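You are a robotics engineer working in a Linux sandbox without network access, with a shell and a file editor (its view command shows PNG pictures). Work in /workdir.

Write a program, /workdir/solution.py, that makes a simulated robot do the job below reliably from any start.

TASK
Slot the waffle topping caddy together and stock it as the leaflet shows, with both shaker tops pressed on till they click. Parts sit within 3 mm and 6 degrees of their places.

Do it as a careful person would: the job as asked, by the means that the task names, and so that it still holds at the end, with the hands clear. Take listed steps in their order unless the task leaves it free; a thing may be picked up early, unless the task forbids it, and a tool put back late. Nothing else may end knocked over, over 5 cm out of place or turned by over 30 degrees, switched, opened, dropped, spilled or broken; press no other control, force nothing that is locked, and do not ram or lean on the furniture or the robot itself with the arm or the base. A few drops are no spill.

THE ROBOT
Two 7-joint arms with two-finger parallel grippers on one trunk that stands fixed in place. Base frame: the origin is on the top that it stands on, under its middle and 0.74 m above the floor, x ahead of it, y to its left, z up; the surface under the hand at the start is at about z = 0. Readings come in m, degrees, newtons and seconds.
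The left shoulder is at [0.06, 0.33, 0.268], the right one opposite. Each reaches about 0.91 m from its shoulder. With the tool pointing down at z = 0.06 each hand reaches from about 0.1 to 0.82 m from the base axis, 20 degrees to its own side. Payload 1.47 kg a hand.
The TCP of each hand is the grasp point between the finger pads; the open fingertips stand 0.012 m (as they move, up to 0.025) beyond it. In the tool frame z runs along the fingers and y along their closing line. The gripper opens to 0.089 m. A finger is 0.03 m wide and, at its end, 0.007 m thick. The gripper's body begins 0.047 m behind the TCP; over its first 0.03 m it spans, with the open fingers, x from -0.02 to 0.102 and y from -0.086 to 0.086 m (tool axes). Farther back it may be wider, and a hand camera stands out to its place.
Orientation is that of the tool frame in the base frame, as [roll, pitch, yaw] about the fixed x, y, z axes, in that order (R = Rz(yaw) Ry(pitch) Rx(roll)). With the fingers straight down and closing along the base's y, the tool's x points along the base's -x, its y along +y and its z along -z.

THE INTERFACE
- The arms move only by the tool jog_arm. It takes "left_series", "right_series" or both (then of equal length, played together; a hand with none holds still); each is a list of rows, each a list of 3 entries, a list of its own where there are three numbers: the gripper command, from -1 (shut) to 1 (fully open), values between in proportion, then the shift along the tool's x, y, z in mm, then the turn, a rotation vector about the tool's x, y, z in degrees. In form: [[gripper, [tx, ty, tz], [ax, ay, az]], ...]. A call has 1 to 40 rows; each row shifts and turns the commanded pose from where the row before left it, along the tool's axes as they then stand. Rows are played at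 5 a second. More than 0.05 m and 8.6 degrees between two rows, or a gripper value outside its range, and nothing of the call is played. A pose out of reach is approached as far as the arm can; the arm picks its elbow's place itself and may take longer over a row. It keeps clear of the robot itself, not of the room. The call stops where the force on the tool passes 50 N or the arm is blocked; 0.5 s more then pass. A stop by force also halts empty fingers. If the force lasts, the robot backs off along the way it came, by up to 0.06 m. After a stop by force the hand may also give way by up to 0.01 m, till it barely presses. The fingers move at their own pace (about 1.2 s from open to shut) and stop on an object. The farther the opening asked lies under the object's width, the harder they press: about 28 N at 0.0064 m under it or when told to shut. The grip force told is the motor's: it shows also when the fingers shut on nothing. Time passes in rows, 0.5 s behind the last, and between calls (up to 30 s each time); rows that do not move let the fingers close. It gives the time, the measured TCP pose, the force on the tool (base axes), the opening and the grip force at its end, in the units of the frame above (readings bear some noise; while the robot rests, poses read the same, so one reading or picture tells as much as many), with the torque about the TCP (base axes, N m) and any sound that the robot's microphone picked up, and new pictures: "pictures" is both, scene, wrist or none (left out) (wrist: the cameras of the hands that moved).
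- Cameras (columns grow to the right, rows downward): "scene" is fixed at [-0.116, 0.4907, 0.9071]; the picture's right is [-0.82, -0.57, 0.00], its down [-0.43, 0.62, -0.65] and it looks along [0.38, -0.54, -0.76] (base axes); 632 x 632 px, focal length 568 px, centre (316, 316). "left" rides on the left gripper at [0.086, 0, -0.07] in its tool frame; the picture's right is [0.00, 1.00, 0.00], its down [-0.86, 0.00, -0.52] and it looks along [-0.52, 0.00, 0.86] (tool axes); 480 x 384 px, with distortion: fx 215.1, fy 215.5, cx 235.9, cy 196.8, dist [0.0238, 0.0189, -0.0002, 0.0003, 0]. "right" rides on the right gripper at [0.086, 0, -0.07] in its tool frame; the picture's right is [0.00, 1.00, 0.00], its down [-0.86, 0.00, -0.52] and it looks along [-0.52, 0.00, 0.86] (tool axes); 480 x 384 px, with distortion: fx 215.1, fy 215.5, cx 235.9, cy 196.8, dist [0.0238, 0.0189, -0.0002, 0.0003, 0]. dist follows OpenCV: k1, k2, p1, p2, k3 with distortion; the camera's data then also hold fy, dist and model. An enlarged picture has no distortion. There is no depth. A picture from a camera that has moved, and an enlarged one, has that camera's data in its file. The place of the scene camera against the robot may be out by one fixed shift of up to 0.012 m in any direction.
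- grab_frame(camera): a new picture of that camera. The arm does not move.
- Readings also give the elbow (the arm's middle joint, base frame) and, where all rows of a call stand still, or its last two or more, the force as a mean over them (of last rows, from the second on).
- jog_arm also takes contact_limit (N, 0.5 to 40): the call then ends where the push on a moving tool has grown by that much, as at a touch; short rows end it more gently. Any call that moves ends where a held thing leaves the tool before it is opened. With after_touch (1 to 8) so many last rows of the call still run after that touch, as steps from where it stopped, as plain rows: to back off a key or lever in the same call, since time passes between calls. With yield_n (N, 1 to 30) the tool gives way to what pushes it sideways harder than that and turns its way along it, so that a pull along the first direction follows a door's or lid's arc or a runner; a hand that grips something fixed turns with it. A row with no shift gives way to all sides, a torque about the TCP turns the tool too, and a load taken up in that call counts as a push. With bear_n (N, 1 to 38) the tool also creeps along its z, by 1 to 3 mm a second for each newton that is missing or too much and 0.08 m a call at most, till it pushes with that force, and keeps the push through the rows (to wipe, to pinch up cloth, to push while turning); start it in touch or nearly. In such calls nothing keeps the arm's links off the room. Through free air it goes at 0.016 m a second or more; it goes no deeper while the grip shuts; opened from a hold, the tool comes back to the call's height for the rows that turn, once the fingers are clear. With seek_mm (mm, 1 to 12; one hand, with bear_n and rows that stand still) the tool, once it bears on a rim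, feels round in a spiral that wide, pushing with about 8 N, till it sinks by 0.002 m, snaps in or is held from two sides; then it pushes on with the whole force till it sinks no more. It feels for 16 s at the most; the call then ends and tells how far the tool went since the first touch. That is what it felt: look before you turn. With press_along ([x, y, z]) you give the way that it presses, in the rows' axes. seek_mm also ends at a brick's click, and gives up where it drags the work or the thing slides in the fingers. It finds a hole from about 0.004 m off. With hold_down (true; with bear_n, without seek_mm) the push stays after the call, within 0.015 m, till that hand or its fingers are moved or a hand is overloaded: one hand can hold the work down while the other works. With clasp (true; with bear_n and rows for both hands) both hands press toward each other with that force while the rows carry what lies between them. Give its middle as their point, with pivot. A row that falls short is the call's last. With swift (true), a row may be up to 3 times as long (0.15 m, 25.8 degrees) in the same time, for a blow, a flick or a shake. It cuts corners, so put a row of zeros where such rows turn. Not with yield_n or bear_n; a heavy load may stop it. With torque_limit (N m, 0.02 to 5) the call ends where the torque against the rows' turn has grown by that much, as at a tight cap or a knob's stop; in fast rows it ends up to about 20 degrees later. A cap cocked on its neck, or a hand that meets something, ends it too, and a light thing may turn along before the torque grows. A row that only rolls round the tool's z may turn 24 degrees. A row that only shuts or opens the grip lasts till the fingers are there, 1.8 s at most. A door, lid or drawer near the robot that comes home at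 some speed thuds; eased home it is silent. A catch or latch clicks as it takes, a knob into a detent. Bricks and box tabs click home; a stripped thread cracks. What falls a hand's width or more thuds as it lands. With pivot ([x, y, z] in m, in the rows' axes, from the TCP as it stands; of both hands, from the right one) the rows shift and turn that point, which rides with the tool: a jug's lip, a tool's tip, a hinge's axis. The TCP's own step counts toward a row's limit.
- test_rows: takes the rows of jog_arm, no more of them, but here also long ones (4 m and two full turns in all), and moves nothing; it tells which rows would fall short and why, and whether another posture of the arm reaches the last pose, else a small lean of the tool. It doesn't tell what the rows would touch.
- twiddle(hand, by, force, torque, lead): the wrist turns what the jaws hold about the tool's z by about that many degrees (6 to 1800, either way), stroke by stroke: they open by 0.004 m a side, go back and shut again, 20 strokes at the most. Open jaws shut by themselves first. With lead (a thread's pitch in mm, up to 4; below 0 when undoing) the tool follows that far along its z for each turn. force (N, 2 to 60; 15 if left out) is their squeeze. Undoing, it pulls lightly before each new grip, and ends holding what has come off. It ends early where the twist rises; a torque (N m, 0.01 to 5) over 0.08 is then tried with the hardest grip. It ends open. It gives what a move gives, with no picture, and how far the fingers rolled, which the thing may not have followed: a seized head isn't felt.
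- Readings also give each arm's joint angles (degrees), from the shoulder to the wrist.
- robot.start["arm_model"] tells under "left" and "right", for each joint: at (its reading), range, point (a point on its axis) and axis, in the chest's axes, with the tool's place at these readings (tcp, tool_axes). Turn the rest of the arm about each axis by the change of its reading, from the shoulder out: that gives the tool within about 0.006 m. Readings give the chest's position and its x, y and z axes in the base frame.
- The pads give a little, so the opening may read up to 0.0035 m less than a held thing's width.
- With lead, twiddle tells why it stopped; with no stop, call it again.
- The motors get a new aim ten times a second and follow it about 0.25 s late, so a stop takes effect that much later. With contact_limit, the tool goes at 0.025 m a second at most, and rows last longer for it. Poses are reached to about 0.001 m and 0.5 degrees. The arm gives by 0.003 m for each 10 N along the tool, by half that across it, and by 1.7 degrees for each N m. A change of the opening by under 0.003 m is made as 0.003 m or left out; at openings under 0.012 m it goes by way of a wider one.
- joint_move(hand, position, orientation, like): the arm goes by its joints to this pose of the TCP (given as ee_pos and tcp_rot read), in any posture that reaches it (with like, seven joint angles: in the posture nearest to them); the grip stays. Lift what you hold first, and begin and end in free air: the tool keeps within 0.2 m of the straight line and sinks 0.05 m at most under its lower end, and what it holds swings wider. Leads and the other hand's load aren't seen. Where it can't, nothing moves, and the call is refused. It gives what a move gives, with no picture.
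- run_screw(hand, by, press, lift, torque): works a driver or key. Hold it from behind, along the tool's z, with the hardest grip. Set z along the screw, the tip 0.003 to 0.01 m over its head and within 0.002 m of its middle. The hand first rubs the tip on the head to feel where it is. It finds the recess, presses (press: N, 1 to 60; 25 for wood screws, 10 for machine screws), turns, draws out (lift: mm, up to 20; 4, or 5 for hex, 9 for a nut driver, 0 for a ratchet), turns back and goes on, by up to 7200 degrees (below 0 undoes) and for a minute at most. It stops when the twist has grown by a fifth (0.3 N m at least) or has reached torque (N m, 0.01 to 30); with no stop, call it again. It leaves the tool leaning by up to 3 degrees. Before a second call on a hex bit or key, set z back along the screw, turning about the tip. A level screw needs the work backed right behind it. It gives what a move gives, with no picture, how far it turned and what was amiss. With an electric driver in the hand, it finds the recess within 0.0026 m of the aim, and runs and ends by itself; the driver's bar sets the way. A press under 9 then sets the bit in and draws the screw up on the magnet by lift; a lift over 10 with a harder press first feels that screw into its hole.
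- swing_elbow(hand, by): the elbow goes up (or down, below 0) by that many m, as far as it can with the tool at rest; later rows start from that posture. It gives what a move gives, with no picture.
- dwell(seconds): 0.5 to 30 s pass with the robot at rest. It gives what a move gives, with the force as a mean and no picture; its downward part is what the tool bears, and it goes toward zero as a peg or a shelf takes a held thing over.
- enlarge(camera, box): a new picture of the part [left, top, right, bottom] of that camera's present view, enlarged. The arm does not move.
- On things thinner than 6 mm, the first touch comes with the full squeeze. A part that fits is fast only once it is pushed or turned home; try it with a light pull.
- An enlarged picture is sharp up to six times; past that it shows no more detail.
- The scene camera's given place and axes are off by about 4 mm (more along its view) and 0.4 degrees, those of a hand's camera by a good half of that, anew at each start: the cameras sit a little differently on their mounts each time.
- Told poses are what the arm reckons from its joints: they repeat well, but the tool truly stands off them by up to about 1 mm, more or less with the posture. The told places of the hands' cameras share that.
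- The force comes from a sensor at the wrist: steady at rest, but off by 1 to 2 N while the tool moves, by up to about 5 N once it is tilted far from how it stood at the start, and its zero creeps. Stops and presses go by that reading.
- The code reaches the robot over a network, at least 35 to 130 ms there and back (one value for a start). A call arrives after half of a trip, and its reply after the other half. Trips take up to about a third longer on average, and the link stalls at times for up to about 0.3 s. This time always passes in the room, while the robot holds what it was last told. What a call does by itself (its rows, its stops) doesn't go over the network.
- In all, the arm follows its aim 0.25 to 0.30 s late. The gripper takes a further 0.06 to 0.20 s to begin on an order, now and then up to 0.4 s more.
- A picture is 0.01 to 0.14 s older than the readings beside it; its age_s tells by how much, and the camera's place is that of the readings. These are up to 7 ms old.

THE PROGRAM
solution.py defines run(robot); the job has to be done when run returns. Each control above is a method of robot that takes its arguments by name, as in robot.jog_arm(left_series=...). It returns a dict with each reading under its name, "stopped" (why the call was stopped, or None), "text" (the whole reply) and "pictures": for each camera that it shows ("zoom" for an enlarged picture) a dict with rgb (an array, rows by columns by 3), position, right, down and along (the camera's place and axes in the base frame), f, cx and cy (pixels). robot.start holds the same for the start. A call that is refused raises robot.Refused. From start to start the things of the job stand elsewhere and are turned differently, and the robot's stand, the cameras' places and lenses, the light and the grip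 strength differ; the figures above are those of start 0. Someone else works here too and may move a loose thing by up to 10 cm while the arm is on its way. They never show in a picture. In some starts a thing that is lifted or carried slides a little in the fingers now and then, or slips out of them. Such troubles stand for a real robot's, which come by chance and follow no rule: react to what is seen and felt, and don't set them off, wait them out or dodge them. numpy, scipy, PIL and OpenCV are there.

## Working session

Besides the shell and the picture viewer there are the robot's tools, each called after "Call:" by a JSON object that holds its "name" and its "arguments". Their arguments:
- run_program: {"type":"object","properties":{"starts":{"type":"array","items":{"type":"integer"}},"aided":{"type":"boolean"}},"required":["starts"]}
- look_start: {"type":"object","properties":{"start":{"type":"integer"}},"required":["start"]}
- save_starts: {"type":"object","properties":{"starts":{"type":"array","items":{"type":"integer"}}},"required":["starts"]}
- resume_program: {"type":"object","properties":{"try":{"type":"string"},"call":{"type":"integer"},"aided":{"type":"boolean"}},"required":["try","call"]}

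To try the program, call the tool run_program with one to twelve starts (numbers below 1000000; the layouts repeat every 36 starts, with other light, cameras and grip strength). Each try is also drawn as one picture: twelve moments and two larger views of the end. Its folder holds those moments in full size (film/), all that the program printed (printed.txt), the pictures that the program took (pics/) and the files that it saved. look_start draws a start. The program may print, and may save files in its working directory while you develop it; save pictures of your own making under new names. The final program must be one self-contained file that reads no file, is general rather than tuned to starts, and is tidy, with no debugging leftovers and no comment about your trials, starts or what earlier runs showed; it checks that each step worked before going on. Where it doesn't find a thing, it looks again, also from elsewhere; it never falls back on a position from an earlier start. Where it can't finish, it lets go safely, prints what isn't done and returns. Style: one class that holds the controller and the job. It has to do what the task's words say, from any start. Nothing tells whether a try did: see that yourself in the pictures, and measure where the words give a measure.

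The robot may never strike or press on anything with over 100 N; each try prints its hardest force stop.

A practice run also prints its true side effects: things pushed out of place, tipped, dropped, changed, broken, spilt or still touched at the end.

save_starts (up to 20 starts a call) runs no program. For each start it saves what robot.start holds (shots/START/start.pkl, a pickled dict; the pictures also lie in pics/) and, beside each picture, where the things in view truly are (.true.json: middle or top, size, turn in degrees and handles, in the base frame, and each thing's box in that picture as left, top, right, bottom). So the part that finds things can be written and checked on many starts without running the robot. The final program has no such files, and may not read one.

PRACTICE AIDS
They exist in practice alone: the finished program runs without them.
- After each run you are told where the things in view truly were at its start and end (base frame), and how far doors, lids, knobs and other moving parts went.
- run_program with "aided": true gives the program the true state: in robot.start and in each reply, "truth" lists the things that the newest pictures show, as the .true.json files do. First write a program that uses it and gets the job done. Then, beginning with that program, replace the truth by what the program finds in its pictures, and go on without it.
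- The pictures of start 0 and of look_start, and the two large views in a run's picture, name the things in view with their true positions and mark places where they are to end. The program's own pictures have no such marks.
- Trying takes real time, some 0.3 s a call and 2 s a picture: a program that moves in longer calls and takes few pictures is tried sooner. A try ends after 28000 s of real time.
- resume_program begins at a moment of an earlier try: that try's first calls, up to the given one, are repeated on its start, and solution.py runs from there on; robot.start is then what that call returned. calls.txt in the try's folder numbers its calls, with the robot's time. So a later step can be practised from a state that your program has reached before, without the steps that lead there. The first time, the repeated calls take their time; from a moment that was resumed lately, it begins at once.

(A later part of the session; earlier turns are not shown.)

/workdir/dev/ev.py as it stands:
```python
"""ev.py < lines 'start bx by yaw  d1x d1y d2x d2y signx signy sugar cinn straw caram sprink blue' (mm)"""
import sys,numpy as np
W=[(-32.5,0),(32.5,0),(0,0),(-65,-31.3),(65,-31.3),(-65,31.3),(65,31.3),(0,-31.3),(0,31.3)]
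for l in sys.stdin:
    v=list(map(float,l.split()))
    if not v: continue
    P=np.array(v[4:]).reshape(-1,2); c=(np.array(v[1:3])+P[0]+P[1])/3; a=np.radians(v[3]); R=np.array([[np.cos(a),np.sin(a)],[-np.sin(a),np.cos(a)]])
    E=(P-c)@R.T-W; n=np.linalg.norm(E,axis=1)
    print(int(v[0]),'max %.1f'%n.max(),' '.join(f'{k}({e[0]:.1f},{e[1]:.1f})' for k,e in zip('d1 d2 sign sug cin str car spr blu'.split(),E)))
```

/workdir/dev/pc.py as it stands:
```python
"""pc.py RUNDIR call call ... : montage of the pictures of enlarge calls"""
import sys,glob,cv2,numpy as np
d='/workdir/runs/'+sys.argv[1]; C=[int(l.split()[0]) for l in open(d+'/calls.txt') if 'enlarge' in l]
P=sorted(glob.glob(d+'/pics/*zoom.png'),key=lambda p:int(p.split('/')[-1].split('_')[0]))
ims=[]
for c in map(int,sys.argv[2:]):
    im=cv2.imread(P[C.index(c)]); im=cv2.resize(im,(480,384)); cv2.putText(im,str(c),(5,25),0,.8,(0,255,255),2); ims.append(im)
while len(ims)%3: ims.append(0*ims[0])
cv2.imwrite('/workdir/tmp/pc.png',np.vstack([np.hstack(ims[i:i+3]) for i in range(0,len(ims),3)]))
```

View /workdir/tmp/pc.png

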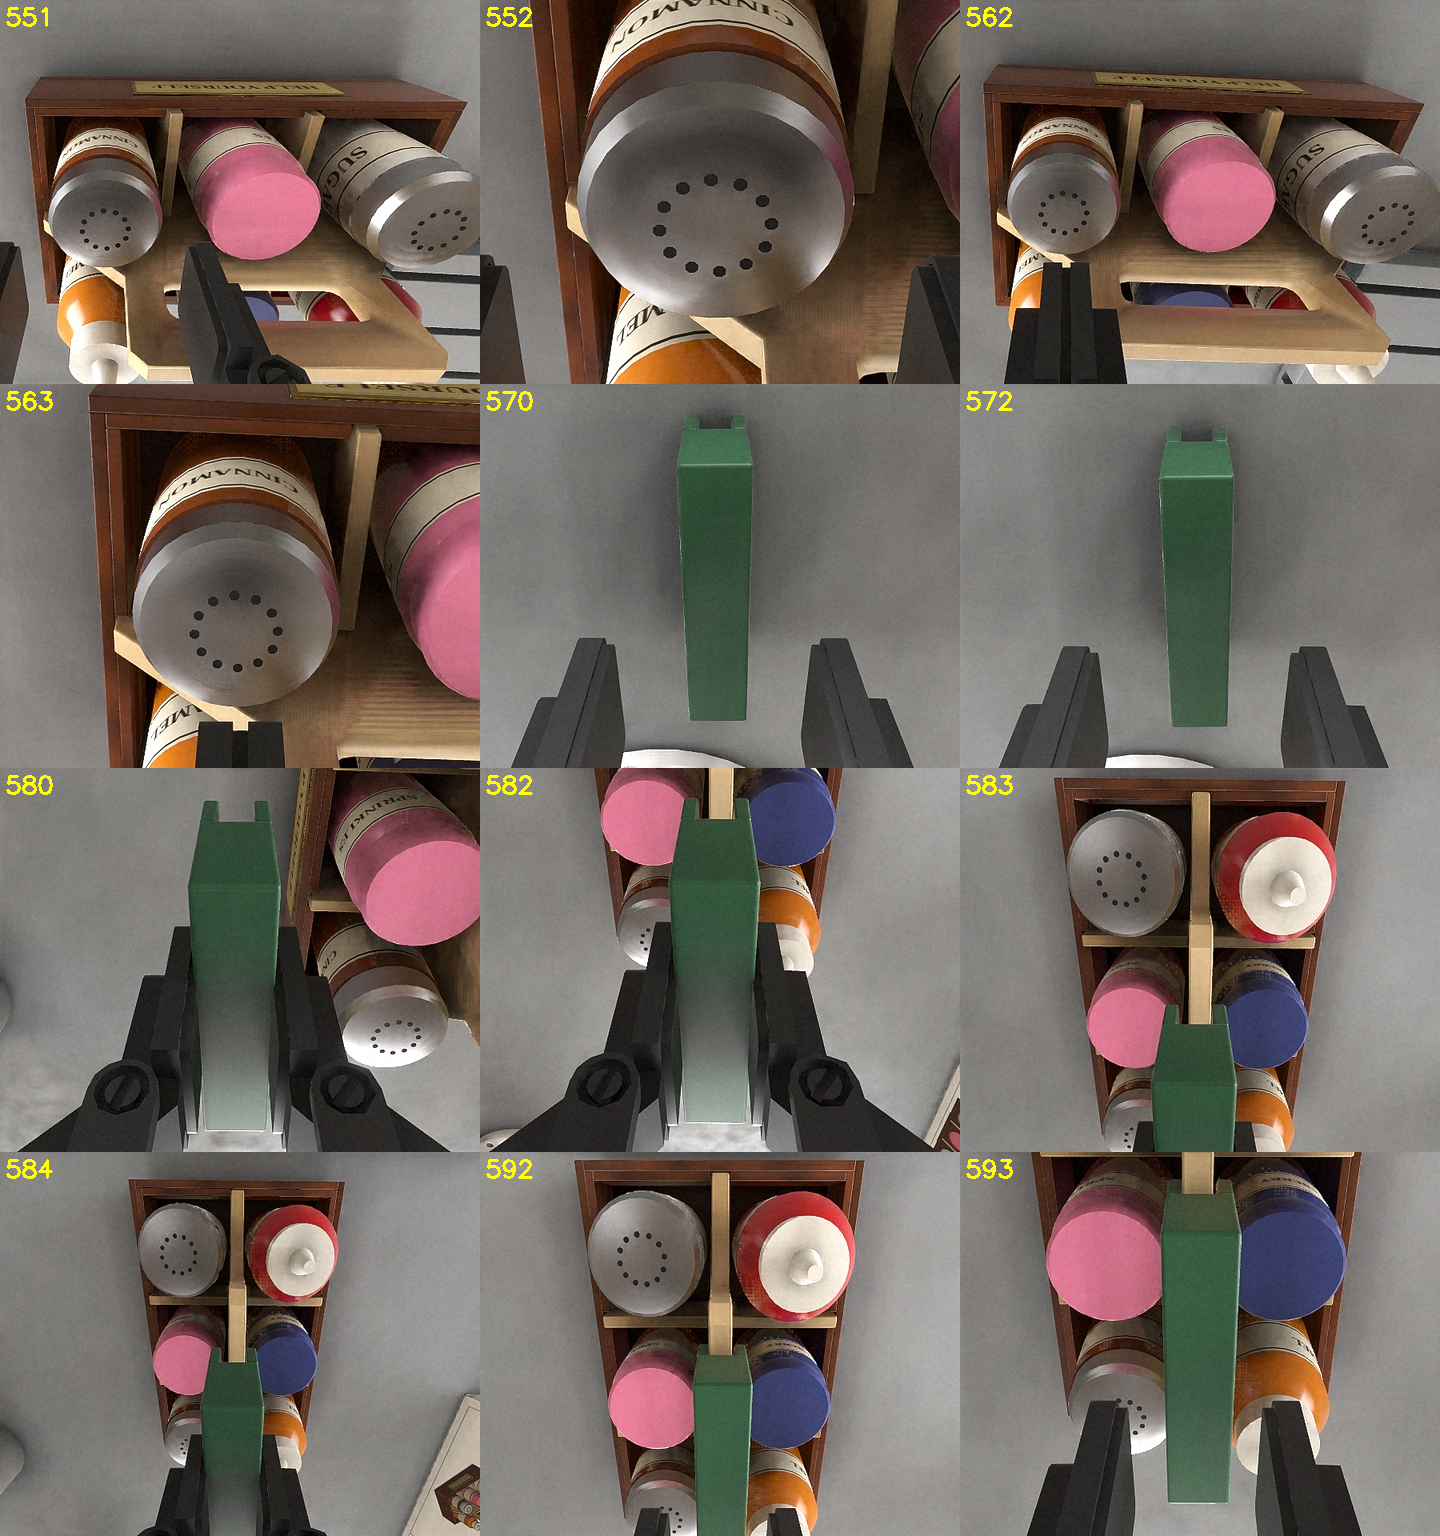

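Call:
{"name": "run_program", "arguments": {"starts": [183,184,185,186,187,188,189,190,191,192,193,194]}}

```text
start 183: the program ran to its end; ended at 984 s after 672 calls; force stops 0; side effects: none; picture: runs/059_start183/film.png
truly, at the start (base frame, m): cross divider middle [0.215, 0.431, 0.028], turned -108.0 degrees; cross divider middle [0.267, 0.414, 0.028], turned -108.0 degrees; handle board middle [0.32, 0.397, 0.072], turned -108.0 degrees; toppings sign middle [0.148, 0.12, 0.022], turned -90.0 degrees; sugar shaker middle [0.421, 0.076, 0.043], turned 172.0 degrees; cinnamon shaker middle [0.201, -0.152, 0.043], turned 118.0 degrees; strawberry sauce bottle middle [0.392, -0.106, 0.065], turned -84.0 degrees; caramel sauce bottle middle [0.434, -0.353, 0.065], turned -47.0 degrees; sprinkles jar middle [0.428, -0.193, 0.044], turned 29.0 degrees; blueberry jar middle [0.411, 0.182, 0.044], turned 155.0 degrees; shaker top middle [0.056, -0.09, 0.009], turned 167.0 degrees; shaker top middle [0.322, -0.244, 0.009], turned -91.0 degrees; caddy base middle [0.273, 0.101, 0.024], turned -92.0 degrees; scrap tray middle [0.398, 0.663, 0.015], turned -92.0 degrees; divider rest middle [0.267, 0.414, 0.011], turned -108.0 degrees; leaflet middle [0.599, -0.188, 0.133], turned -92.0 degrees
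truly, at the end (base frame, m): cross divider middle [0.274, 0.133, 0.031], turned 178.0 degrees; cross divider middle [0.273, 0.068, 0.031], turned 179.0 degrees; handle board middle [0.273, 0.1, 0.075], turned 88.0 degrees; toppings sign middle [0.274, 0.102, 0.15], turned -92.0 degrees; sugar shaker middle [0.243, 0.167, 0.051], turned -39.0 degrees; cinnamon shaker middle [0.242, 0.037, 0.051], turned -123.0 degrees; strawberry sauce bottle middle [0.307, 0.165, 0.073], turned -25.0 degrees; caramel sauce bottle middle [0.304, 0.036, 0.073], turned -97.0 degrees; sprinkles jar middle [0.243, 0.101, 0.052], turned 56.0 degrees; blueberry jar middle [0.305, 0.1, 0.052], turned -176.0 degrees; shaker top middle [0.243, 0.167, 0.092], turned 91.0 degrees; shaker top middle [0.242, 0.037, 0.092], turned 74.0 degrees
Trying again, as the sugar shaker isn't in its place.
Trying again, as the left hand can't get to the sugar shaker.
Trying again, as the left hand can't get to the sugar shaker.

start 184: the program ran to its end; ended at 1139 s after 754 calls; force stops 0; side effects: none; picture: runs/059_start184/film.png
truly, at the start (base frame, m): cross divider middle [0.34, 0.315, 0.028], turned -74.0 degrees; cross divider middle [0.393, 0.33, 0.028], turned -74.0 degrees; handle board middle [0.446, 0.346, 0.072], turned -74.0 degrees; toppings sign middle [0.192, 0.214, 0.022], turned -112.0 degrees; sugar shaker middle [0.379, -0.165, 0.043], turned 22.0 degrees; cinnamon shaker middle [0.182, -0.182, 0.043], turned 112.0 degrees; strawberry sauce bottle middle [0.377, -0.248, 0.065], turned 157.0 degrees; caramel sauce bottle middle [0.368, -0.35, 0.065], turned 50.0 degrees; sprinkles jar middle [0.28, -0.268, 0.044], turned -106.0 degrees;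 blueberry jar middle [0.496, 0.072, 0.044], turned -18.0 degrees; shaker top middle [0.261, -0.168, 0.009], turned 105.0 degrees; shaker top middle [0.103, -0.157, 0.009], turned -91.0 degrees; divider rest middle [0.393, 0.33, 0.011], turned -74.0 degrees; caddy base middle [0.301, 0.024, 0.024], turned -91.0 degrees; leaflet middle [0.628, -0.264, 0.133], turned -91.0 degrees; scrap tray middle [0.425, 0.586, 0.015], turned -91.0 degrees
truly, at the end (base frame, m): cross divider middle [0.303, 0.056, 0.031], turned -2.0 degrees; cross divider middle [0.301, -0.009, 0.031], turned -2.0 degrees; handle board middle [0.302, 0.023, 0.075], turned -91.0 degrees; toppings sign middle [0.302, 0.024, 0.15], turned -92.0 degrees; sugar shaker middle [0.272, 0.089, 0.051], turned 140.0 degrees; cinnamon shaker middle [0.269, -0.041, 0.051], turned -99.0 degrees; strawberry sauce bottle middle [0.335, 0.09, 0.073], turned 95.0 degrees; caramel sauce bottle middle [0.332, -0.041, 0.073], turned 78.0 degrees; sprinkles jar middle [0.27, 0.025, 0.052], turned 56.0 degrees; blueberry jar middle [0.334, 0.022, 0.052], turned -5.0 degrees; shaker top middle [0.269, -0.041, 0.092], turned 36.0 degrees; shaker top middle [0.272, 0.089, 0.092], turned 132.0 degrees
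Trying again, as the first divider slipped out of the left hand.
Trying again, as the cinnamon shaker has moved.
Trying again, as the cinnamon shaker sits askew in the left hand.

start 185: the program ran to its end; ended at 999 s after 680 calls; force stops 0; side effects: none; picture: runs/059_start185/film.png
truly, at the start (base frame, m): cross divider middle [0.434, 0.118, 0.028], turned -46.0 degrees; cross divider middle [0.473, 0.156, 0.028], turned -46.0 degrees; handle board middle [0.512, 0.195, 0.072], turned -46.0 degrees; toppings sign middle [0.112, -0.071, 0.022], turned -46.0 degrees; sugar shaker middle [0.093, -0.193, 0.043], turned -101.0 degrees; cinnamon shaker middle [0.19, -0.487, 0.043], turned -89.0 degrees; strawberry sauce bottle middle [0.498, -0.467, 0.065], turned 25.0 degrees; caramel sauce bottle middle [0.448, -0.065, 0.065], turned 5.0 degrees; sprinkles jar middle [0.269, -0.404, 0.044], turned 77.0 degrees; blueberry jar middle [0.498, -0.227, 0.044], turned -84.0 degrees; shaker top middle [0.41, -0.248, 0.009], turned -46.0 degrees; shaker top middle [0.322, -0.3, 0.009], turned 91.0 degrees; leaflet middle [0.668, -0.351, 0.133], turned -85.0 degrees; divider rest middle [0.473, 0.156, 0.011], turned -46.0 degrees; caddy base middle [0.31, -0.103, 0.024], turned -85.0 degrees
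truly, at the end (base frame, m): cross divider middle [0.284, -0.071, 0.031], turned -170.0 degrees; cross divider middle [0.296, -0.135, 0.031], turned 10.0 degrees; handle board middle [0.291, -0.103, 0.075], turned -80.0 degrees; toppings sign middle [0.291, -0.102, 0.15], turned 100.0 degrees; cinnamon shaker middle [0.271, -0.171, 0.051], turned 147.0 degrees; strawberry sauce bottle middle [0.309, -0.033, 0.073], turned 95.0 degrees; caramel sauce bottle middle [0.332, -0.162, 0.073], turned -14.0 degrees; sprinkles jar middle [0.259, -0.108, 0.052], turned -122.0 degrees; blueberry jar middle [0.321, -0.097, 0.052], turned 134.0 degrees; shaker top middle [0.271, -0.171, 0.092], turned 130.0 degrees; shaker top middle [0.249, -0.044, 0.092], turned -108.0 degrees
Trying again, as the blueberry jar doesn't go in.

start 186: the program ran to its end; ended at 913 s after 642 calls; force stops 0; side effects: none; picture: runs/059_start186/film.png
truly, at the start (base frame, m): cross divider middle [0.167, -0.053, 0.028], turned -98.0 degrees; cross divider middle [0.222, -0.06, 0.028], turned -98.0 degrees; handle board middle [0.276, -0.068, 0.072], turned -98.0 degrees; toppings sign middle [0.576, -0.231, 0.022], turned 96.0 degrees; sugar shaker middle [0.532, -0.738, 0.043], turned -173.0 degrees; cinnamon shaker middle [0.386, -0.506, 0.043], turned 7.0 degrees; strawberry sauce bottle middle [0.464, -0.283, 0.065], turned 64.0 degrees; caramel sauce bottle middle [0.4, -0.711, 0.065], turned -5.0 degrees; sprinkles jar middle [0.485, -0.566, 0.044], turned 161.0 degrees; blueberry jar middle [0.082, -0.512, 0.044], turned 101.0 degrees; shaker top middle [0.145, -0.254, 0.009], turned 33.0 degrees; shaker top middle [0.192, -0.325, 0.009], turned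 -2.0 degrees; divider rest middle [0.222, -0.06, 0.011], turned -98.0 degrees; caddy base middle [0.318, -0.342, 0.024], turned -85.0 degrees; scrap tray middle [0.377, 0.23, 0.015], turned -85.0 degrees; leaflet middle [0.675, -0.592, 0.133], turned -85.0 degrees
truly, at the end (base frame, m): cross divider middle [0.316, -0.31, 0.031], turned -175.0 degrees; cross divider middle [0.321, -0.374, 0.031], turned -175.0 degrees; handle board middle [0.319, -0.342, 0.075], turned 95.0 degrees; toppings sign middle [0.319, -0.343, 0.15], turned -85.0 degrees; sugar shaker middle [0.284, -0.28, 0.051], turned 162.0 degrees; cinnamon shaker middle [0.294, -0.41, 0.051], turned -93.0 degrees; strawberry sauce bottle middle [0.344, -0.274, 0.073], turned 69.0 degrees; caramel sauce bottle middle [0.355, -0.404, 0.073], turned 60.0 degrees; sprinkles jar middle [0.287, -0.346, 0.052], turned 31.0 degrees; blueberry jar middle [0.351, -0.34, 0.052], turned -163.0 degrees; shaker top middle [0.294, -0.41, 0.092], turned 172.0 degrees; shaker top middle [0.284, -0.28, 0.092], turned 124.0 degrees
Trying again, as the second shaker top sits askew in the right hand.

start 187: the program ran to its end; ended at 931 s after 639 calls; force stops 0; side effects: none; picture: runs/059_start187/film.png
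truly, at the start (base frame, m): cross divider middle [0.166, 0.064, 0.028], turned -73.0 degrees; cross divider middle [0.219, 0.08, 0.028], turned -73.0 degrees; handle board middle [0.271, 0.096, 0.072], turned -73.0 degrees; sugar shaker middle [0.457, -0.22, 0.043], turned 51.0 degrees; cinnamon shaker middle [0.42, -0.304, 0.043], turned -89.0 degrees; strawberry sauce bottle middle [0.409, -0.104, 0.065], turned -180.0 degrees; caramel sauce bottle middle [0.341, -0.425, 0.065], turned -81.0 degrees; sprinkles jar middle [0.334, -0.593, 0.044], turned 31.0 degrees; blueberry jar middle [0.224, -0.356, 0.044], turned 10.0 degrees; shaker top middle [0.076, -0.456, 0.009], turned 98.0 degrees; shaker top middle [0.145, -0.425, 0.009], turned 97.0 degrees; caddy base middle [0.291, -0.145, 0.024], turned -88.0 degrees; divider rest middle [0.219, 0.08, 0.011], turned -73.0 degrees; leaflet middle [0.62, -0.354, 0.133], turned -84.0 degrees
truly, at the end (base frame, m): cross divider middle [0.291, -0.113, 0.031], turned -177.0 degrees; cross divider middle [0.294, -0.178, 0.031], turned 3.0 degrees; handle board middle [0.292, -0.146, 0.075], turned -87.0 degrees; toppings sign middle [0.292, -0.144, 0.15], turned 93.0 degrees; sugar shaker middle [0.258, -0.082, 0.051], turned 81.0 degrees; cinnamon shaker middle [0.264, -0.211, 0.051], turned 139.0 degrees; strawberry sauce bottle middle [0.321, -0.079, 0.073], turned -176.0 degrees; caramel sauce bottle middle [0.327, -0.208, 0.073], turned -78.0 degrees; sprinkles jar middle [0.26, -0.147, 0.052], turned -101.0 degrees; blueberry jar middle [0.324, -0.143, 0.052], turned -2.0 degrees; shaker top middle [0.264, -0.211, 0.092], turned 11.0 degrees; shaker top middle [0.258, -0.082, 0.092], turned -67.0 degrees
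Trying again, as the sugar shaker has moved.

start 188: the program ran to its end; ended at 865 s after 570 calls; force stops 0; side effects: none; picture: runs/059_start188/film.png
truly, at the start (base frame, m): cross divider middle [0.226, 0.277, 0.028], turned -95.0 degrees; cross divider middle [0.281, 0.273, 0.028], turned -95.0 degrees; handle board middle [0.336, 0.268, 0.072], turned -95.0 degrees; toppings sign middle [0.606, 0.089, 0.022], turned -123.0 degrees; sugar shaker middle [0.126, -0.135, 0.043], turned 160.0 degrees; cinnamon shaker middle [0.163, -0.005, 0.043], turned 166.0 degrees; strawberry sauce bottle middle [0.361, -0.266, 0.065], turned 98.0 degrees; caramel sauce bottle middle [0.111, -0.217, 0.065], turned -74.0 degrees; sprinkles jar middle [0.485, -0.201, 0.044], turned -109.0 degrees; blueberry jar middle [0.29, -0.198, 0.044], turned -129.0 degrees; shaker top middle [0.431, 0.135, 0.009], turned -80.0 degrees; shaker top middle [0.456, 0.013, 0.009], turned 90.0 degrees; leaflet middle [0.646, -0.212, 0.133], turned -85.0 degrees; caddy base middle [0.305, -0.018, 0.024], turned -84.0 degrees; divider rest middle [0.281, 0.273, 0.011], turned -95.0 degrees
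truly, at the end (base frame, m): cross divider middle [0.302, 0.015, 0.031], turned -174.0 degrees; cross divider middle [0.308, -0.05, 0.031], turned -174.0 degrees; handle board middle [0.305, -0.018, 0.075], turned -84.0 degrees; toppings sign middle [0.305, -0.017, 0.15], turned 96.0 degrees; sugar shaker middle [0.267, 0.044, 0.051], turned 46.0 degrees; cinnamon shaker middle [0.281, -0.085, 0.051], turned 22.0 degrees; strawberry sauce bottle middle [0.33, 0.051, 0.073], turned 89.0 degrees; caramel sauce bottle middle [0.342, -0.079, 0.073], turned -127.0 degrees; sprinkles jar middle [0.273, -0.02, 0.052], turned 137.0 degrees; blueberry jar middle [0.336, -0.014, 0.052], turned 102.0 degrees; shaker top middle [0.281, -0.085, 0.092], turned 167.0 degrees; shaker top middle [0.267, 0.044, 0.092], turned -38.0 degrees

start 189: the program ran to its end; ended at 1023 s after 714 calls; force stops 0; side effects: none; picture: runs/059_start189/film.png
truly, at the start (base frame, m): cross divider middle [0.288, 0.217, 0.028], turned -58.0 degrees; cross divider middle [0.335, 0.246, 0.028], turned -58.0 degrees; handle board middle [0.382, 0.275, 0.072], turned -58.0 degrees; toppings sign middle [0.17, 0.204, 0.022], turned -132.0 degrees; sugar shaker middle [0.353, -0.226, 0.043], turned -26.0 degrees; cinnamon shaker middle [0.369, 0.086, 0.043], turned -175.0 degrees; strawberry sauce bottle middle [0.349, -0.457, 0.065], turned 73.0 degrees; caramel sauce bottle middle [0.444, -0.211, 0.065], turned 39.0 degrees; sprinkles jar middle [0.474, 0.01, 0.044], turned -29.0 degrees; blueberry jar middle [0.26, -0.154, 0.044], turned 106.0 degrees; shaker top middle [0.391, -0.042, 0.009], turned -17.0 degrees; shaker top middle [0.087, -0.213, 0.009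], turned 30.0 degrees; leaflet middle [0.61, -0.255, 0.133], turned -85.0 degrees; caddy base middle [0.26, 0.015, 0.024], turned -86.0 degrees; divider rest middle [0.335, 0.246, 0.011], turned -58.0 degrees
truly, at the end (base frame, m): cross divider middle [0.258, 0.046, 0.031], turned 4.0 degrees; cross divider middle [0.262, -0.019, 0.031], turned 4.0 degrees; handle board middle [0.26, 0.014, 0.075], turned -86.0 degrees; toppings sign middle [0.26, 0.013, 0.15], turned -86.0 degrees; sugar shaker middle [0.224, 0.076, 0.051], turned -143.0 degrees; cinnamon shaker middle [0.233, -0.055, 0.051], turned 9.0 degrees; strawberry sauce bottle middle [0.286, 0.081, 0.073], turned 107.0 degrees; caramel sauce bottle middle [0.296, -0.049, 0.073], turned 86.0 degrees; sprinkles jar middle [0.229, 0.012, 0.052], turned 65.0 degrees; blueberry jar middle [0.292, 0.016, 0.052], turned -175.0 degrees; shaker top middle [0.224, 0.076, 0.092], turned -148.0 degrees; shaker top middle [0.233, -0.055, 0.092], turned -161.0 degrees
Trying again, as the caramel bottle sits askew in the right hand.

start 190: the program ran to its end; ended at 926 s after 668 calls; force stops 0; side effects: none; picture: runs/059_start190/film.png
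truly, at the start (base frame, m): cross divider middle [0.293, 0.21, 0.028], turned -72.0 degrees; cross divider middle [0.345, 0.227, 0.028], turned -72.0 degrees; handle board middle [0.397, 0.244, 0.072], turned -72.0 degrees; sugar shaker middle [0.19, -0.432, 0.043], turned -180.0 degrees; cinnamon shaker middle [0.491, -0.263, 0.043], turned -78.0 degrees; strawberry sauce bottle middle [0.398, -0.295, 0.065], turned -47.0 degrees; caramel sauce bottle middle [0.453, -0.189, 0.065], turned -152.0 degrees; sprinkles jar middle [0.286, -0.245, 0.044], turned 85.0 degrees; blueberry jar middle [0.432, 0.036, 0.044], turned 132.0 degrees; shaker top middle [0.46, -0.093, 0.009], turned 126.0 degrees; shaker top middle [0.206, -0.323, 0.009], turned 154.0 degrees; divider rest middle [0.345, 0.227, 0.011], turned -72.0 degrees; caddy base middle [0.281, -0.012, 0.024], turned -84.0 degrees; leaflet middle [0.64, -0.259, 0.133], turned -84.0 degrees
truly, at the end (base frame, m): cross divider middle [0.278, 0.02, 0.031], turned -174.0 degrees; cross divider middle [0.285, -0.045, 0.031], turned -174.0 degrees; handle board middle [0.281, -0.013, 0.075], turned -85.0 degrees; toppings sign middle [0.281, -0.014, 0.15], turned -85.0 degrees; sugar shaker middle [0.245, 0.05, 0.051], turned 50.0 degrees; cinnamon shaker middle [0.257, -0.081, 0.051], turned 152.0 degrees; strawberry sauce bottle middle [0.307, 0.056, 0.073], turned -57.0 degrees; caramel sauce bottle middle [0.319, -0.074, 0.073], turned -87.0 degrees; sprinkles jar middle [0.249, -0.016, 0.052], turned -103.0 degrees; blueberry jar middle [0.313, -0.01, 0.052], turned 137.0 degrees; shaker top middle [0.245, 0.05, 0.092], turned -124.0 degrees; shaker top middle [0.257, -0.081, 0.092], turned -20.0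 degrees

start 191: the program ran to its end; ended at 1195 s after 798 calls; force stops 0; side effects: none; picture: runs/059_start191/film.png
truly, at the start (base frame, m): cross divider middle [0.205, 0.307, 0.028], turned -109.0 degrees; cross divider middle [0.256, 0.289, 0.028], turned -109.0 degrees; handle board middle [0.308, 0.271, 0.072], turned -109.0 degrees; toppings sign middle [0.078, 0.152, 0.022], turned 140.0 degrees; sugar shaker middle [0.327, -0.101, 0.043], turned -104.0 degrees; cinnamon shaker middle [0.127, -0.057, 0.043], turned -48.0 degrees; strawberry sauce bottle middle [0.451, -0.277, 0.065], turned 125.0 degrees; caramel sauce bottle middle [0.463, 0.044, 0.065], turned -17.0 degrees; sprinkles jar middle [0.324, -0.245, 0.044], turned -179.0 degrees; blueberry jar middle [0.289, -0.326, 0.044], turned -131.0 degrees; shaker top middle [-0.01, -0.154, 0.009], turned 121.0 degrees; shaker top middle [0.388, -0.026, 0.009], turned 11.0 degrees; leaflet middle [0.602, -0.23, 0.133], turned -89.0 degrees; caddy base middle [0.266, 0.047, 0.024], turned -89.0 degrees; divider rest middle [0.256, 0.289, 0.011], turned -109.0 degrees
truly, at the end (base frame, m): cross divider middle [0.268, 0.079, 0.031], turned -180.0 degrees; cross divider middle [0.269, 0.014, 0.031], turned -180.0 degrees; handle board middle [0.268, 0.046, 0.075], turned 90.0 degrees; toppings sign middle [0.269, 0.047, 0.15], turned -89.0 degrees; sugar shaker middle [0.237, 0.113, 0.051], turned 151.0 degrees; cinnamon shaker middle [0.237, -0.019, 0.051], turned 148.0 degrees; strawberry sauce bottle middle [0.299, 0.113, 0.073], turned -9.0 degrees; caramel sauce bottle middle [0.3, -0.017, 0.073], turned -121.0 degrees; sprinkles jar middle [0.237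, 0.048, 0.052], turned -28.0 degrees; blueberry jar middle [0.301, 0.047, 0.052], turned -26.0 degrees; shaker top middle [0.237, -0.019, 0.092], turned 90.0 degrees; shaker top middle [0.237, 0.113, 0.092], turned 132.0 degrees
Trying again, as the first divider doesn't go in.
Trying again, as the second divider doesn't go in.

start 192: the program ran to its end; ended at 1031 s after 695 calls; force stops 0; side effects: none; picture: runs/059_start192/film.png
truly, at the start (base frame, m): cross divider middle [0.211, 0.395, 0.028], turned -117.0 degrees; cross divider middle [0.26, 0.369, 0.028], turned -117.0 degrees; handle board middle [0.309, 0.344, 0.072], turned -117.0 degrees; toppings sign middle [0.415, 0.263, 0.022], turned -103.0 degrees; sugar shaker middle [0.318, -0.356, 0.043], turned -32.0 degrees; cinnamon shaker middle [0.14, -0.203, 0.043], turned 45.0 degrees; strawberry sauce bottle middle [0.394, -0.258, 0.065], turned 86.0 degrees; caramel sauce bottle middle [0.269, -0.187, 0.065], turned -180.0 degrees; sprinkles jar middle [0.239, -0.114, 0.044], turned 150.0 degrees; blueberry jar middle [0.427, 0.062, 0.044], turned 130.0 degrees; shaker top middle [0.371, -0.115, 0.009], turned -128.0 degrees; leaflet middle [0.601, -0.188, 0.133], turned -96.0 degrees; divider rest middle [0.26, 0.369, 0.011], turned -117.0 degrees; caddy base middle [0.294, 0.063, 0.024], turned -90.0 degrees; scrap tray middle [0.402, 0.629, 0.015], turned -90.0 degrees
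truly, at the end (base frame, m): cross divider middle [0.297, 0.096, 0.031], turned 0.0 degrees; cross divider middle [0.297, 0.031, 0.031], turned 1.0 degrees; handle board middle [0.297, 0.064, 0.075], turned 90.0 degrees; toppings sign middle [0.297, 0.064, 0.15], turned 90.0 degrees; sugar shaker middle [0.266, 0.129, 0.051], turned 147.0 degrees; strawberry sauce bottle middle [0.329, 0.13, 0.073], turned -108.0 degrees; caramel sauce bottle middle [0.329, -0.001, 0.073], turned -123.0 degrees; sprinkles jar middle [0.265, 0.063, 0.052], turned 58.0 degrees; blueberry jar middle [0.328, 0.064, 0.052], turned 147.0 degrees; shaker top middle [0.266, 0.129, 0.092], turned 108.0 degrees
Trying again, as the strawberry bottle doesn't go in.

start 193: the program ran to its end; ended at 864 s after 579 calls; force stops 0; side effects: none; picture: runs/059_start193/film.png
truly, at the start (base frame, m): cross divider middle [0.251, 0.159, 0.028], turned -82.0 degrees; cross divider middle [0.305, 0.167, 0.028], turned -82.0 degrees; handle board middle [0.36, 0.174, 0.072], turned -82.0 degrees; toppings sign middle [0.111, -0.029, 0.022], turned -86.0 degrees; sugar shaker middle [0.232, -0.443, 0.043], turned 107.0 degrees; cinnamon shaker middle [0.335, -0.321, 0.043], turned 68.0 degrees; strawberry sauce bottle middle [0.414, -0.332, 0.065], turned -83.0 degrees; caramel sauce bottle middle [0.421, -0.079, 0.065], turned 174.0 degrees; sprinkles jar middle [0.069, -0.488, 0.044], turned 104.0 degrees; blueberry jar middle [0.422, -0.462, 0.044], turned 136.0 degrees; shaker top middle [0.087, -0.141, 0.009], turned 179.0 degrees; shaker top middle [0.435, -0.19, 0.009], turned -27.0 degrees; caddy base middle [0.268, -0.141, 0.024], turned -93.0 degrees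; divider rest middle [0.305, 0.167, 0.011], turned -82.0 degrees; leaflet middle [0.587, -0.438, 0.133], turned -93.0 degrees
truly, at the end (base frame, m): cross divider middle [0.27, -0.109, 0.031], turned -3.0 degrees; cross divider middle [0.267, -0.174, 0.031], turned -3.0 degrees; handle board middle [0.268, -0.142, 0.075], turned -93.0 degrees; toppings sign middle [0.268, -0.142, 0.15], turned -92.0 degrees; sugar shaker middle [0.24, -0.075, 0.051], turned -46.0 degrees; cinnamon shaker middle [0.234, -0.206, 0.051], turned -70.0 degrees; strawberry sauce bottle middle [0.302, -0.078, 0.073], turned -86.0 degrees; caramel sauce bottle middle [0.296, -0.208, 0.073], turned 156.0 degrees; sprinkles jar middle [0.236, -0.139, 0.052], turned 10.0 degrees; blueberry jar middle [0.3, -0.143, 0.052], turned -167.0 degrees; shaker top middle [0.234, -0.206, 0.092], turned 72.0 degrees; shaker top middle [0.24, -0.075, 0.092], turned 105.0 degrees

start 194: the program ran to its end; ended at 922 s after 726 calls; force stops 0; side effects: none; picture: runs/059_start194/film.png
truly, at the start (base frame, m): cross divider middle [0.318, 0.31, 0.028], turned -105.0 degrees; cross divider middle [0.371, 0.296, 0.028], turned -105.0 degrees; handle board middle [0.424, 0.281, 0.072], turned -105.0 degrees; toppings sign middle [0.129, 0.033, 0.022], turned 9.0 degrees; sugar shaker middle [0.321, -0.217, 0.043], turned 16.0 degrees; cinnamon shaker middle [0.392, -0.032, 0.043], turned 62.0 degrees; strawberry sauce bottle middle [0.275, -0.138, 0.065], turned -83.0 degrees; caramel sauce bottle middle [0.403, -0.155, 0.065], turned -48.0 degrees; sprinkles jar middle [0.415, -0.365, 0.044], turned -42.0 degrees; blueberry jar middle [0.2, -0.316, 0.044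], turned 112.0 degrees; shaker top middle [0.08, -0.168, 0.009], turned 73.0 degrees; shaker top middle [0.212, -0.214, 0.009], turned 124.0 degrees; leaflet middle [0.582, -0.282, 0.133], turned -92.0 degrees; divider rest middle [0.371, 0.296, 0.011], turned -105.0 degrees; caddy base middle [0.26, 0.01, 0.024], turned -92.0 degrees
truly, at the end (base frame, m): cross divider middle [0.261, 0.043, 0.031], turned 178.0 degrees; cross divider middle [0.259, -0.023, 0.031], turned 178.0 degrees; handle board middle [0.259, 0.009, 0.075], turned 88.0 degrees; toppings sign middle [0.26, 0.011, 0.15], turned 88.0 degrees; sugar shaker middle [0.231, 0.075, 0.051], turned 179.0 degrees; cinnamon shaker middle [0.226, -0.054, 0.051], turned -135.0 degrees; strawberry sauce bottle middle [0.294, 0.074, 0.073], turned 6.0 degrees; caramel sauce bottle middle [0.288, -0.056, 0.073], turned 55.0 degrees; sprinkles jar middle [0.229, 0.011, 0.052], turned -164.0 degrees; blueberry jar middle [0.29, 0.009, 0.052], turned 50.0 degrees; shaker top middle [0.226, -0.054, 0.092], turned -34.0 degrees; shaker top middle [0.231, 0.075, 0.092], turned 32.0 degrees
Trying again, as the blueberry jar has moved.
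Trying again, as the strawberry bottle has moved.
Trying again, as the first shaker top has moved.
Trying again, as the second shaker top has moved.
```

```bash
cd /workdir; cmp solution.py tmp/solution_056.py && echo same; python dev/ev.py <<'E'
183 273 100 -91.6 274 133 273 68 274 102 243 167 242 37 307 165 304 36 243 101 305 100
184 302 23 -91.7 303 56 301 -9 302 24 272 89 269 -41 335 90 332 -41 270 25 334 22
185 291 -103 -80 284 -71 296 -135 291 -102 249 -44 271 -171 309 -33 332 -162 259 -108 321 -97
186 319 -342 -85 316 -310 321 -374 319 -343 284 -280 294 -410 344 -274 355 -404 287 -346 351 -340
187 292 -146 -87 291 -113 294 -178 292 -144 258 -82 264 -211 321 -79 327 -208 260 -147 324 -143
188 305 -18 -84 302 15 308 -50 305 -17 267 44 281 -85 330 51 342 -79 273 -20 336 -14
189 260 14 -86 258 46 262 -19 260 13 224 76 233 -55 286 81 296 -49 229 12 292 16
190 281 -13 -84.5 278 20 285 -45 281 -14 245 50 257 -81 307 56 319 -74 249 -16 313 -10
191 268 46 -89.7 268 79 269 14 269 47 237 113 237 -19 299 113 300 -17 237 48 301 47
192 297 64 -89.7 297 96 297 31 297 64 266 129 nan nan 329 130 329 -1 265 63 328 64
193 268 -142 -92.8 270 -109 267 -174 268 -142 240 -75 234 -206 302 -78 296 -208 236 -139 300 -143
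194 259 9 -92 261 43 259 -23 260 11 231 75 226 -54 294 74 288 -56 229 11 290 9
E
cat runs/05[689]_*/printed.txt | sed 's/the [a-z]* \(shaker top\|divider\|shaker\|bottle\|jar\)/X/; s/left\|right/H/' | sort | uniq -c | sort -rn
awk '{printf "%s:%s ", $1, substr($4,1,1) ($4=="joint_move"?"M":"")}' runs/059_start185/calls.txt | cut -c1-2600
```

```text
same
183 max 1.9 d1(-0.2,-0.2) d2(-0.2,0.6) sign(-1.7,0.6) sug(-0.8,-0.9) cin(-0.8,1.7) str(-0.6,0.5) car(-1.5,1.2) spr(0.2,1.0) blu(-0.6,0.4)
184 max 2.6 d1(-0.2,0.0) d2(-0.2,-0.0) sign(-0.7,-0.0) sug(0.3,-0.6) cin(0.3,0.2) str(-2.6,-0.3) car(-1.6,0.6) spr(-0.7,-0.7) blu(0.4,0.7)
185 max 1.5 d1(-0.1,-0.7) d2(-0.0,0.0) sign(-0.9,0.8) sug(-0.3,0.8) cin(-1.4,0.5) str(-0.7,-0.8) car(0.3,-0.5) spr(-0.5,-0.4) blu(-0.6,-0.1)
186 max 2.2 d1(0.4,0.1) d2(-0.4,-0.5) sign(1.0,0.2) sug(0.2,2.2) cin(0.6,0.8) str(-0.5,-0.1) car(-0.1,-0.5) spr(1.2,-0.6) blu(0.8,1.1)
187 max 1.7 d1(-0.2,0.4) d2(-0.1,-0.0) sign(-1.7,-0.2) sug(-0.4,0.3) cin(-1.2,-0.4) str(-0.1,0.8) car(-0.9,0.1) spr(-0.4,-1.1) blu(-1.0,0.5)
188 max 1.3 d1(-0.3,0.4) d2(-0.0,-0.4) sign(-0.7,0.1) sug(-0.3,-0.0) cin(-0.5,0.4) str(-0.7,0.7) car(-0.1,-0.9) spr(-1.0,-0.8) blu(-0.4,-0.1)
189 max 1.7 d1(0.1,0.3) d2(0.2,-0.3) sign(0.7,-0.0) sug(0.3,-0.3) cin(1.6,-0.4) str(-0.4,-0.7) car(0.0,0.2) spr(-0.5,0.3) blu(-0.1,0.8)
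190 max 1.4 d1(-0.3,-0.2) d2(0.0,0.6) sign(1.3,-0.5) sug(-0.9,1.1) cin(0.7,0.5) str(-0.9,0.8) car(-0.3,0.3) spr(0.2,-1.2) blu(0.4,0.5)
191 max 1.9 d1(-0.2,-0.2) d2(-0.2,0.5) sign(-0.7,0.7) sug(-1.8,0.3) cin(0.2,-0.4) str(-1.5,-0.3) car(-1.5,0.0) spr(-1.8,-0.0) blu(-0.5,1.4)
192 max nan d1(0.2,0.2) d2(0.2,-0.2) sign(-0.3,0.0) sug(-0.5,0.6) cin(nan,nan) str(-1.2,1.0) car(-0.2,0.4) spr(0.5,-0.7) blu(-0.2,-0.3)
193 max 1.6 d1(-0.2,0.1) d2(-0.1,0.2) sign(0.3,-0.3) sug(-0.2,-0.3) cin(0.9,0.2) str(-0.2,-0.8) car(-0.1,-0.4) spr(-1.1,-1.1) blu(-0.2,0.4)
194 max 1.4 d1(-0.9,0.2) d2(0.2,0.5) sign(-1.3,0.3) sug(0.7,0.4) cin(-0.2,-0.1) str(-0.5,0.8) car(-0.4,-0.7) spr(-0.3,0.6) blu(-0.4,-1.0)
     14 Trying again, as X has moved.
      5 Trying again, as X doesn't go in.
      3 Trying again, as the H hand can't get to X.
      3 Trying again, as X slipped out of the H hand.
      3 Trying again, as X sits askew in the H hand.
      3 Trying again, as X isn't in its place.
      2 Trying again, as the H hand missed X.
      1 Trying again, as the board sits askew in the H hand.
      1 Trying again, as the H arm fell short.
      1 Trying again, as X has slid in the H hand.
1:j 2:jM 3:j 4:jM 5:e 6:jM 7:e 8:jM 9:e 10:jM 11:e 12:jM 13:jM 14:jM 15:jM 16:e 17:jM 18:e 19:jM 20:e 21:jM 22:e 23:jM 24:e 25:jM 26:e 27:jM 28:e 29:jM 30:e 31:jM 32:jM 33:e 34:jM 35:jM 36:jM 37:jM 38:e 39:jM 40:e 41:jM 42:e 43:jM 44:jM 45:jM 46:jM 47:e 48:jM 49:e 50:jM 51:e 52:jM 53:e 54:jM 55:e 56:jM 57:jM 58:e 59:jM 60:e 61:jM 62:e 63:jM 64:e 65:jM 66:t 67:j 68:e 69:e 70:t 71:j 72:e 73:t 74:j 75:e 76:t 77:j 78:e 79:t 80:j 81:e 82:t 83:j 84:e 85:t 86:j 87:e 88:t 89:j 90:e 91:t 92:j 93:e 94:t 95:j 96:e 97:j 98:j 99:jM 100:jM 101:jM 102:jM 103:t 104:j 105:e 106:e 107:t 108:j 109:e 110:t 111:j 112:e 113:t 114:j 115:e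 116:t 117:j 118:e 119:t 120:j 121:e 122:t 123:j 124:e 125:t 126:j 127:e 128:t 129:j 130:e 131:t 132:j 133:e 134:j 135:j 136:jM 137:t 138:j 139:j 140:e 141:d 142:e 143:j 144:j 145:j 146:j 147:j 148:t 149:j 150:e 151:j 152:e 153:j 154:e 155:j 156:e 157:e 158:j 159:j 160:j 161:j 162:j 163:j 164:j 165:j 166:j 167:j 168:e 169:e 170:j 171:j 172:jM 173:t 174:j 175:j 176:e 177:d 178:e 179:j 180:j 181:j 182:j 183:j 184:j 185:t 186:j 187:e 188:j 189:e 190:j 191:e 192:e 193:j 194:j 195:j 196:j 197:j 198:j 199:j 200:j 201:j 202:j 203:e 204:e 205:j 206:j 207:jM 208:t 209:j 210:j 211:e 212:d 213:e 214:j 215:j 216:j 217:j 218:j 219:t 220:j 221:e 222:j 223:e 224:j 225:e 226:e 227:j 228:j 229:j 230:j 231:j 232:j 233:j 234:e 235:e 236:j 237:j 238:jM 239:jM 240:jM 241:jM 242:t 243:j 244:j 245:e 246:d 247:e 248:j 249:j 250:j 251:j 252:e 253:j 254:t 255:j 256:e 257:j 258:e 259:j 260:e 261:e 262:j 263:j 264:j 265:j 266:j 267:j 268:j 269:e 270:e 271:j 272:j 273:j 274:j 275:j 276:j 277:j 278:j 279:e 280:e 281:j 282:j 283:j 284:j 285:j 286:j 287:j 288:j 289:j 290:j 291:j 292:e 293:e 294:j 295:j 296:j 297:j 298:j 299:j 300:j 301:j 302:j 303:j 304:j 305:e 306:e 307:j 308:e 309:e 310:j 311:j 312:j 313:j 314:j 315:j 316:j 317:e 318:e 319:j 320:j 321:j 322:j 323:j 324:j 325:j 326:j 327:j 328:j 329:t 330:t 331:j 332:e 333:j 334:j 335:j 336:j 337:j 338:j 339:j 340:jM 341:jM 342:jM 343:jM 344:t 345:j 346:j 347:e 348:d 349:e 350:j 351:j 352:j 353:j 354:j 355:e 356:j 357:t 358:j 359:e 360:j 361:e 362:e 363:j 364:j 365:j 366:j 367:j 368:j 369:j 370:j 371:e 372:e 373:j 374:j 375:jM 376:jM 377:jM 378:t 379:j 380:j 381:e 382:d 383:e 384:j 385:j 386:j 387:j 388:e 389:j 390:t 391:j 392:e 393:j 394:e 395:j 396:e 397:j 398:e 399:e 400:j 401:j 402:j 403:j 404:j 405:j 406:j 407:j 408:j 409:j 410:e 411:e 412:j 413:j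 414:jM 415:t 416:j 417:j 418:e 419:d 420:e 421:j 422:j 423:j 424:j 425:e 426:j 427:t 428:j 429:e 430:j 431:e 432:e 433:j 434:j 435:j 436:j 437:j 438:j 439:j 440:j 441:j 442:j
```

```bash
cd /workdir; python dev/pc.py 059_start185 252 256 258 260 261 269 270 280 293 306 318 332; cp tmp/pc.png tmp/p185.png
```

```text
(no output)
```

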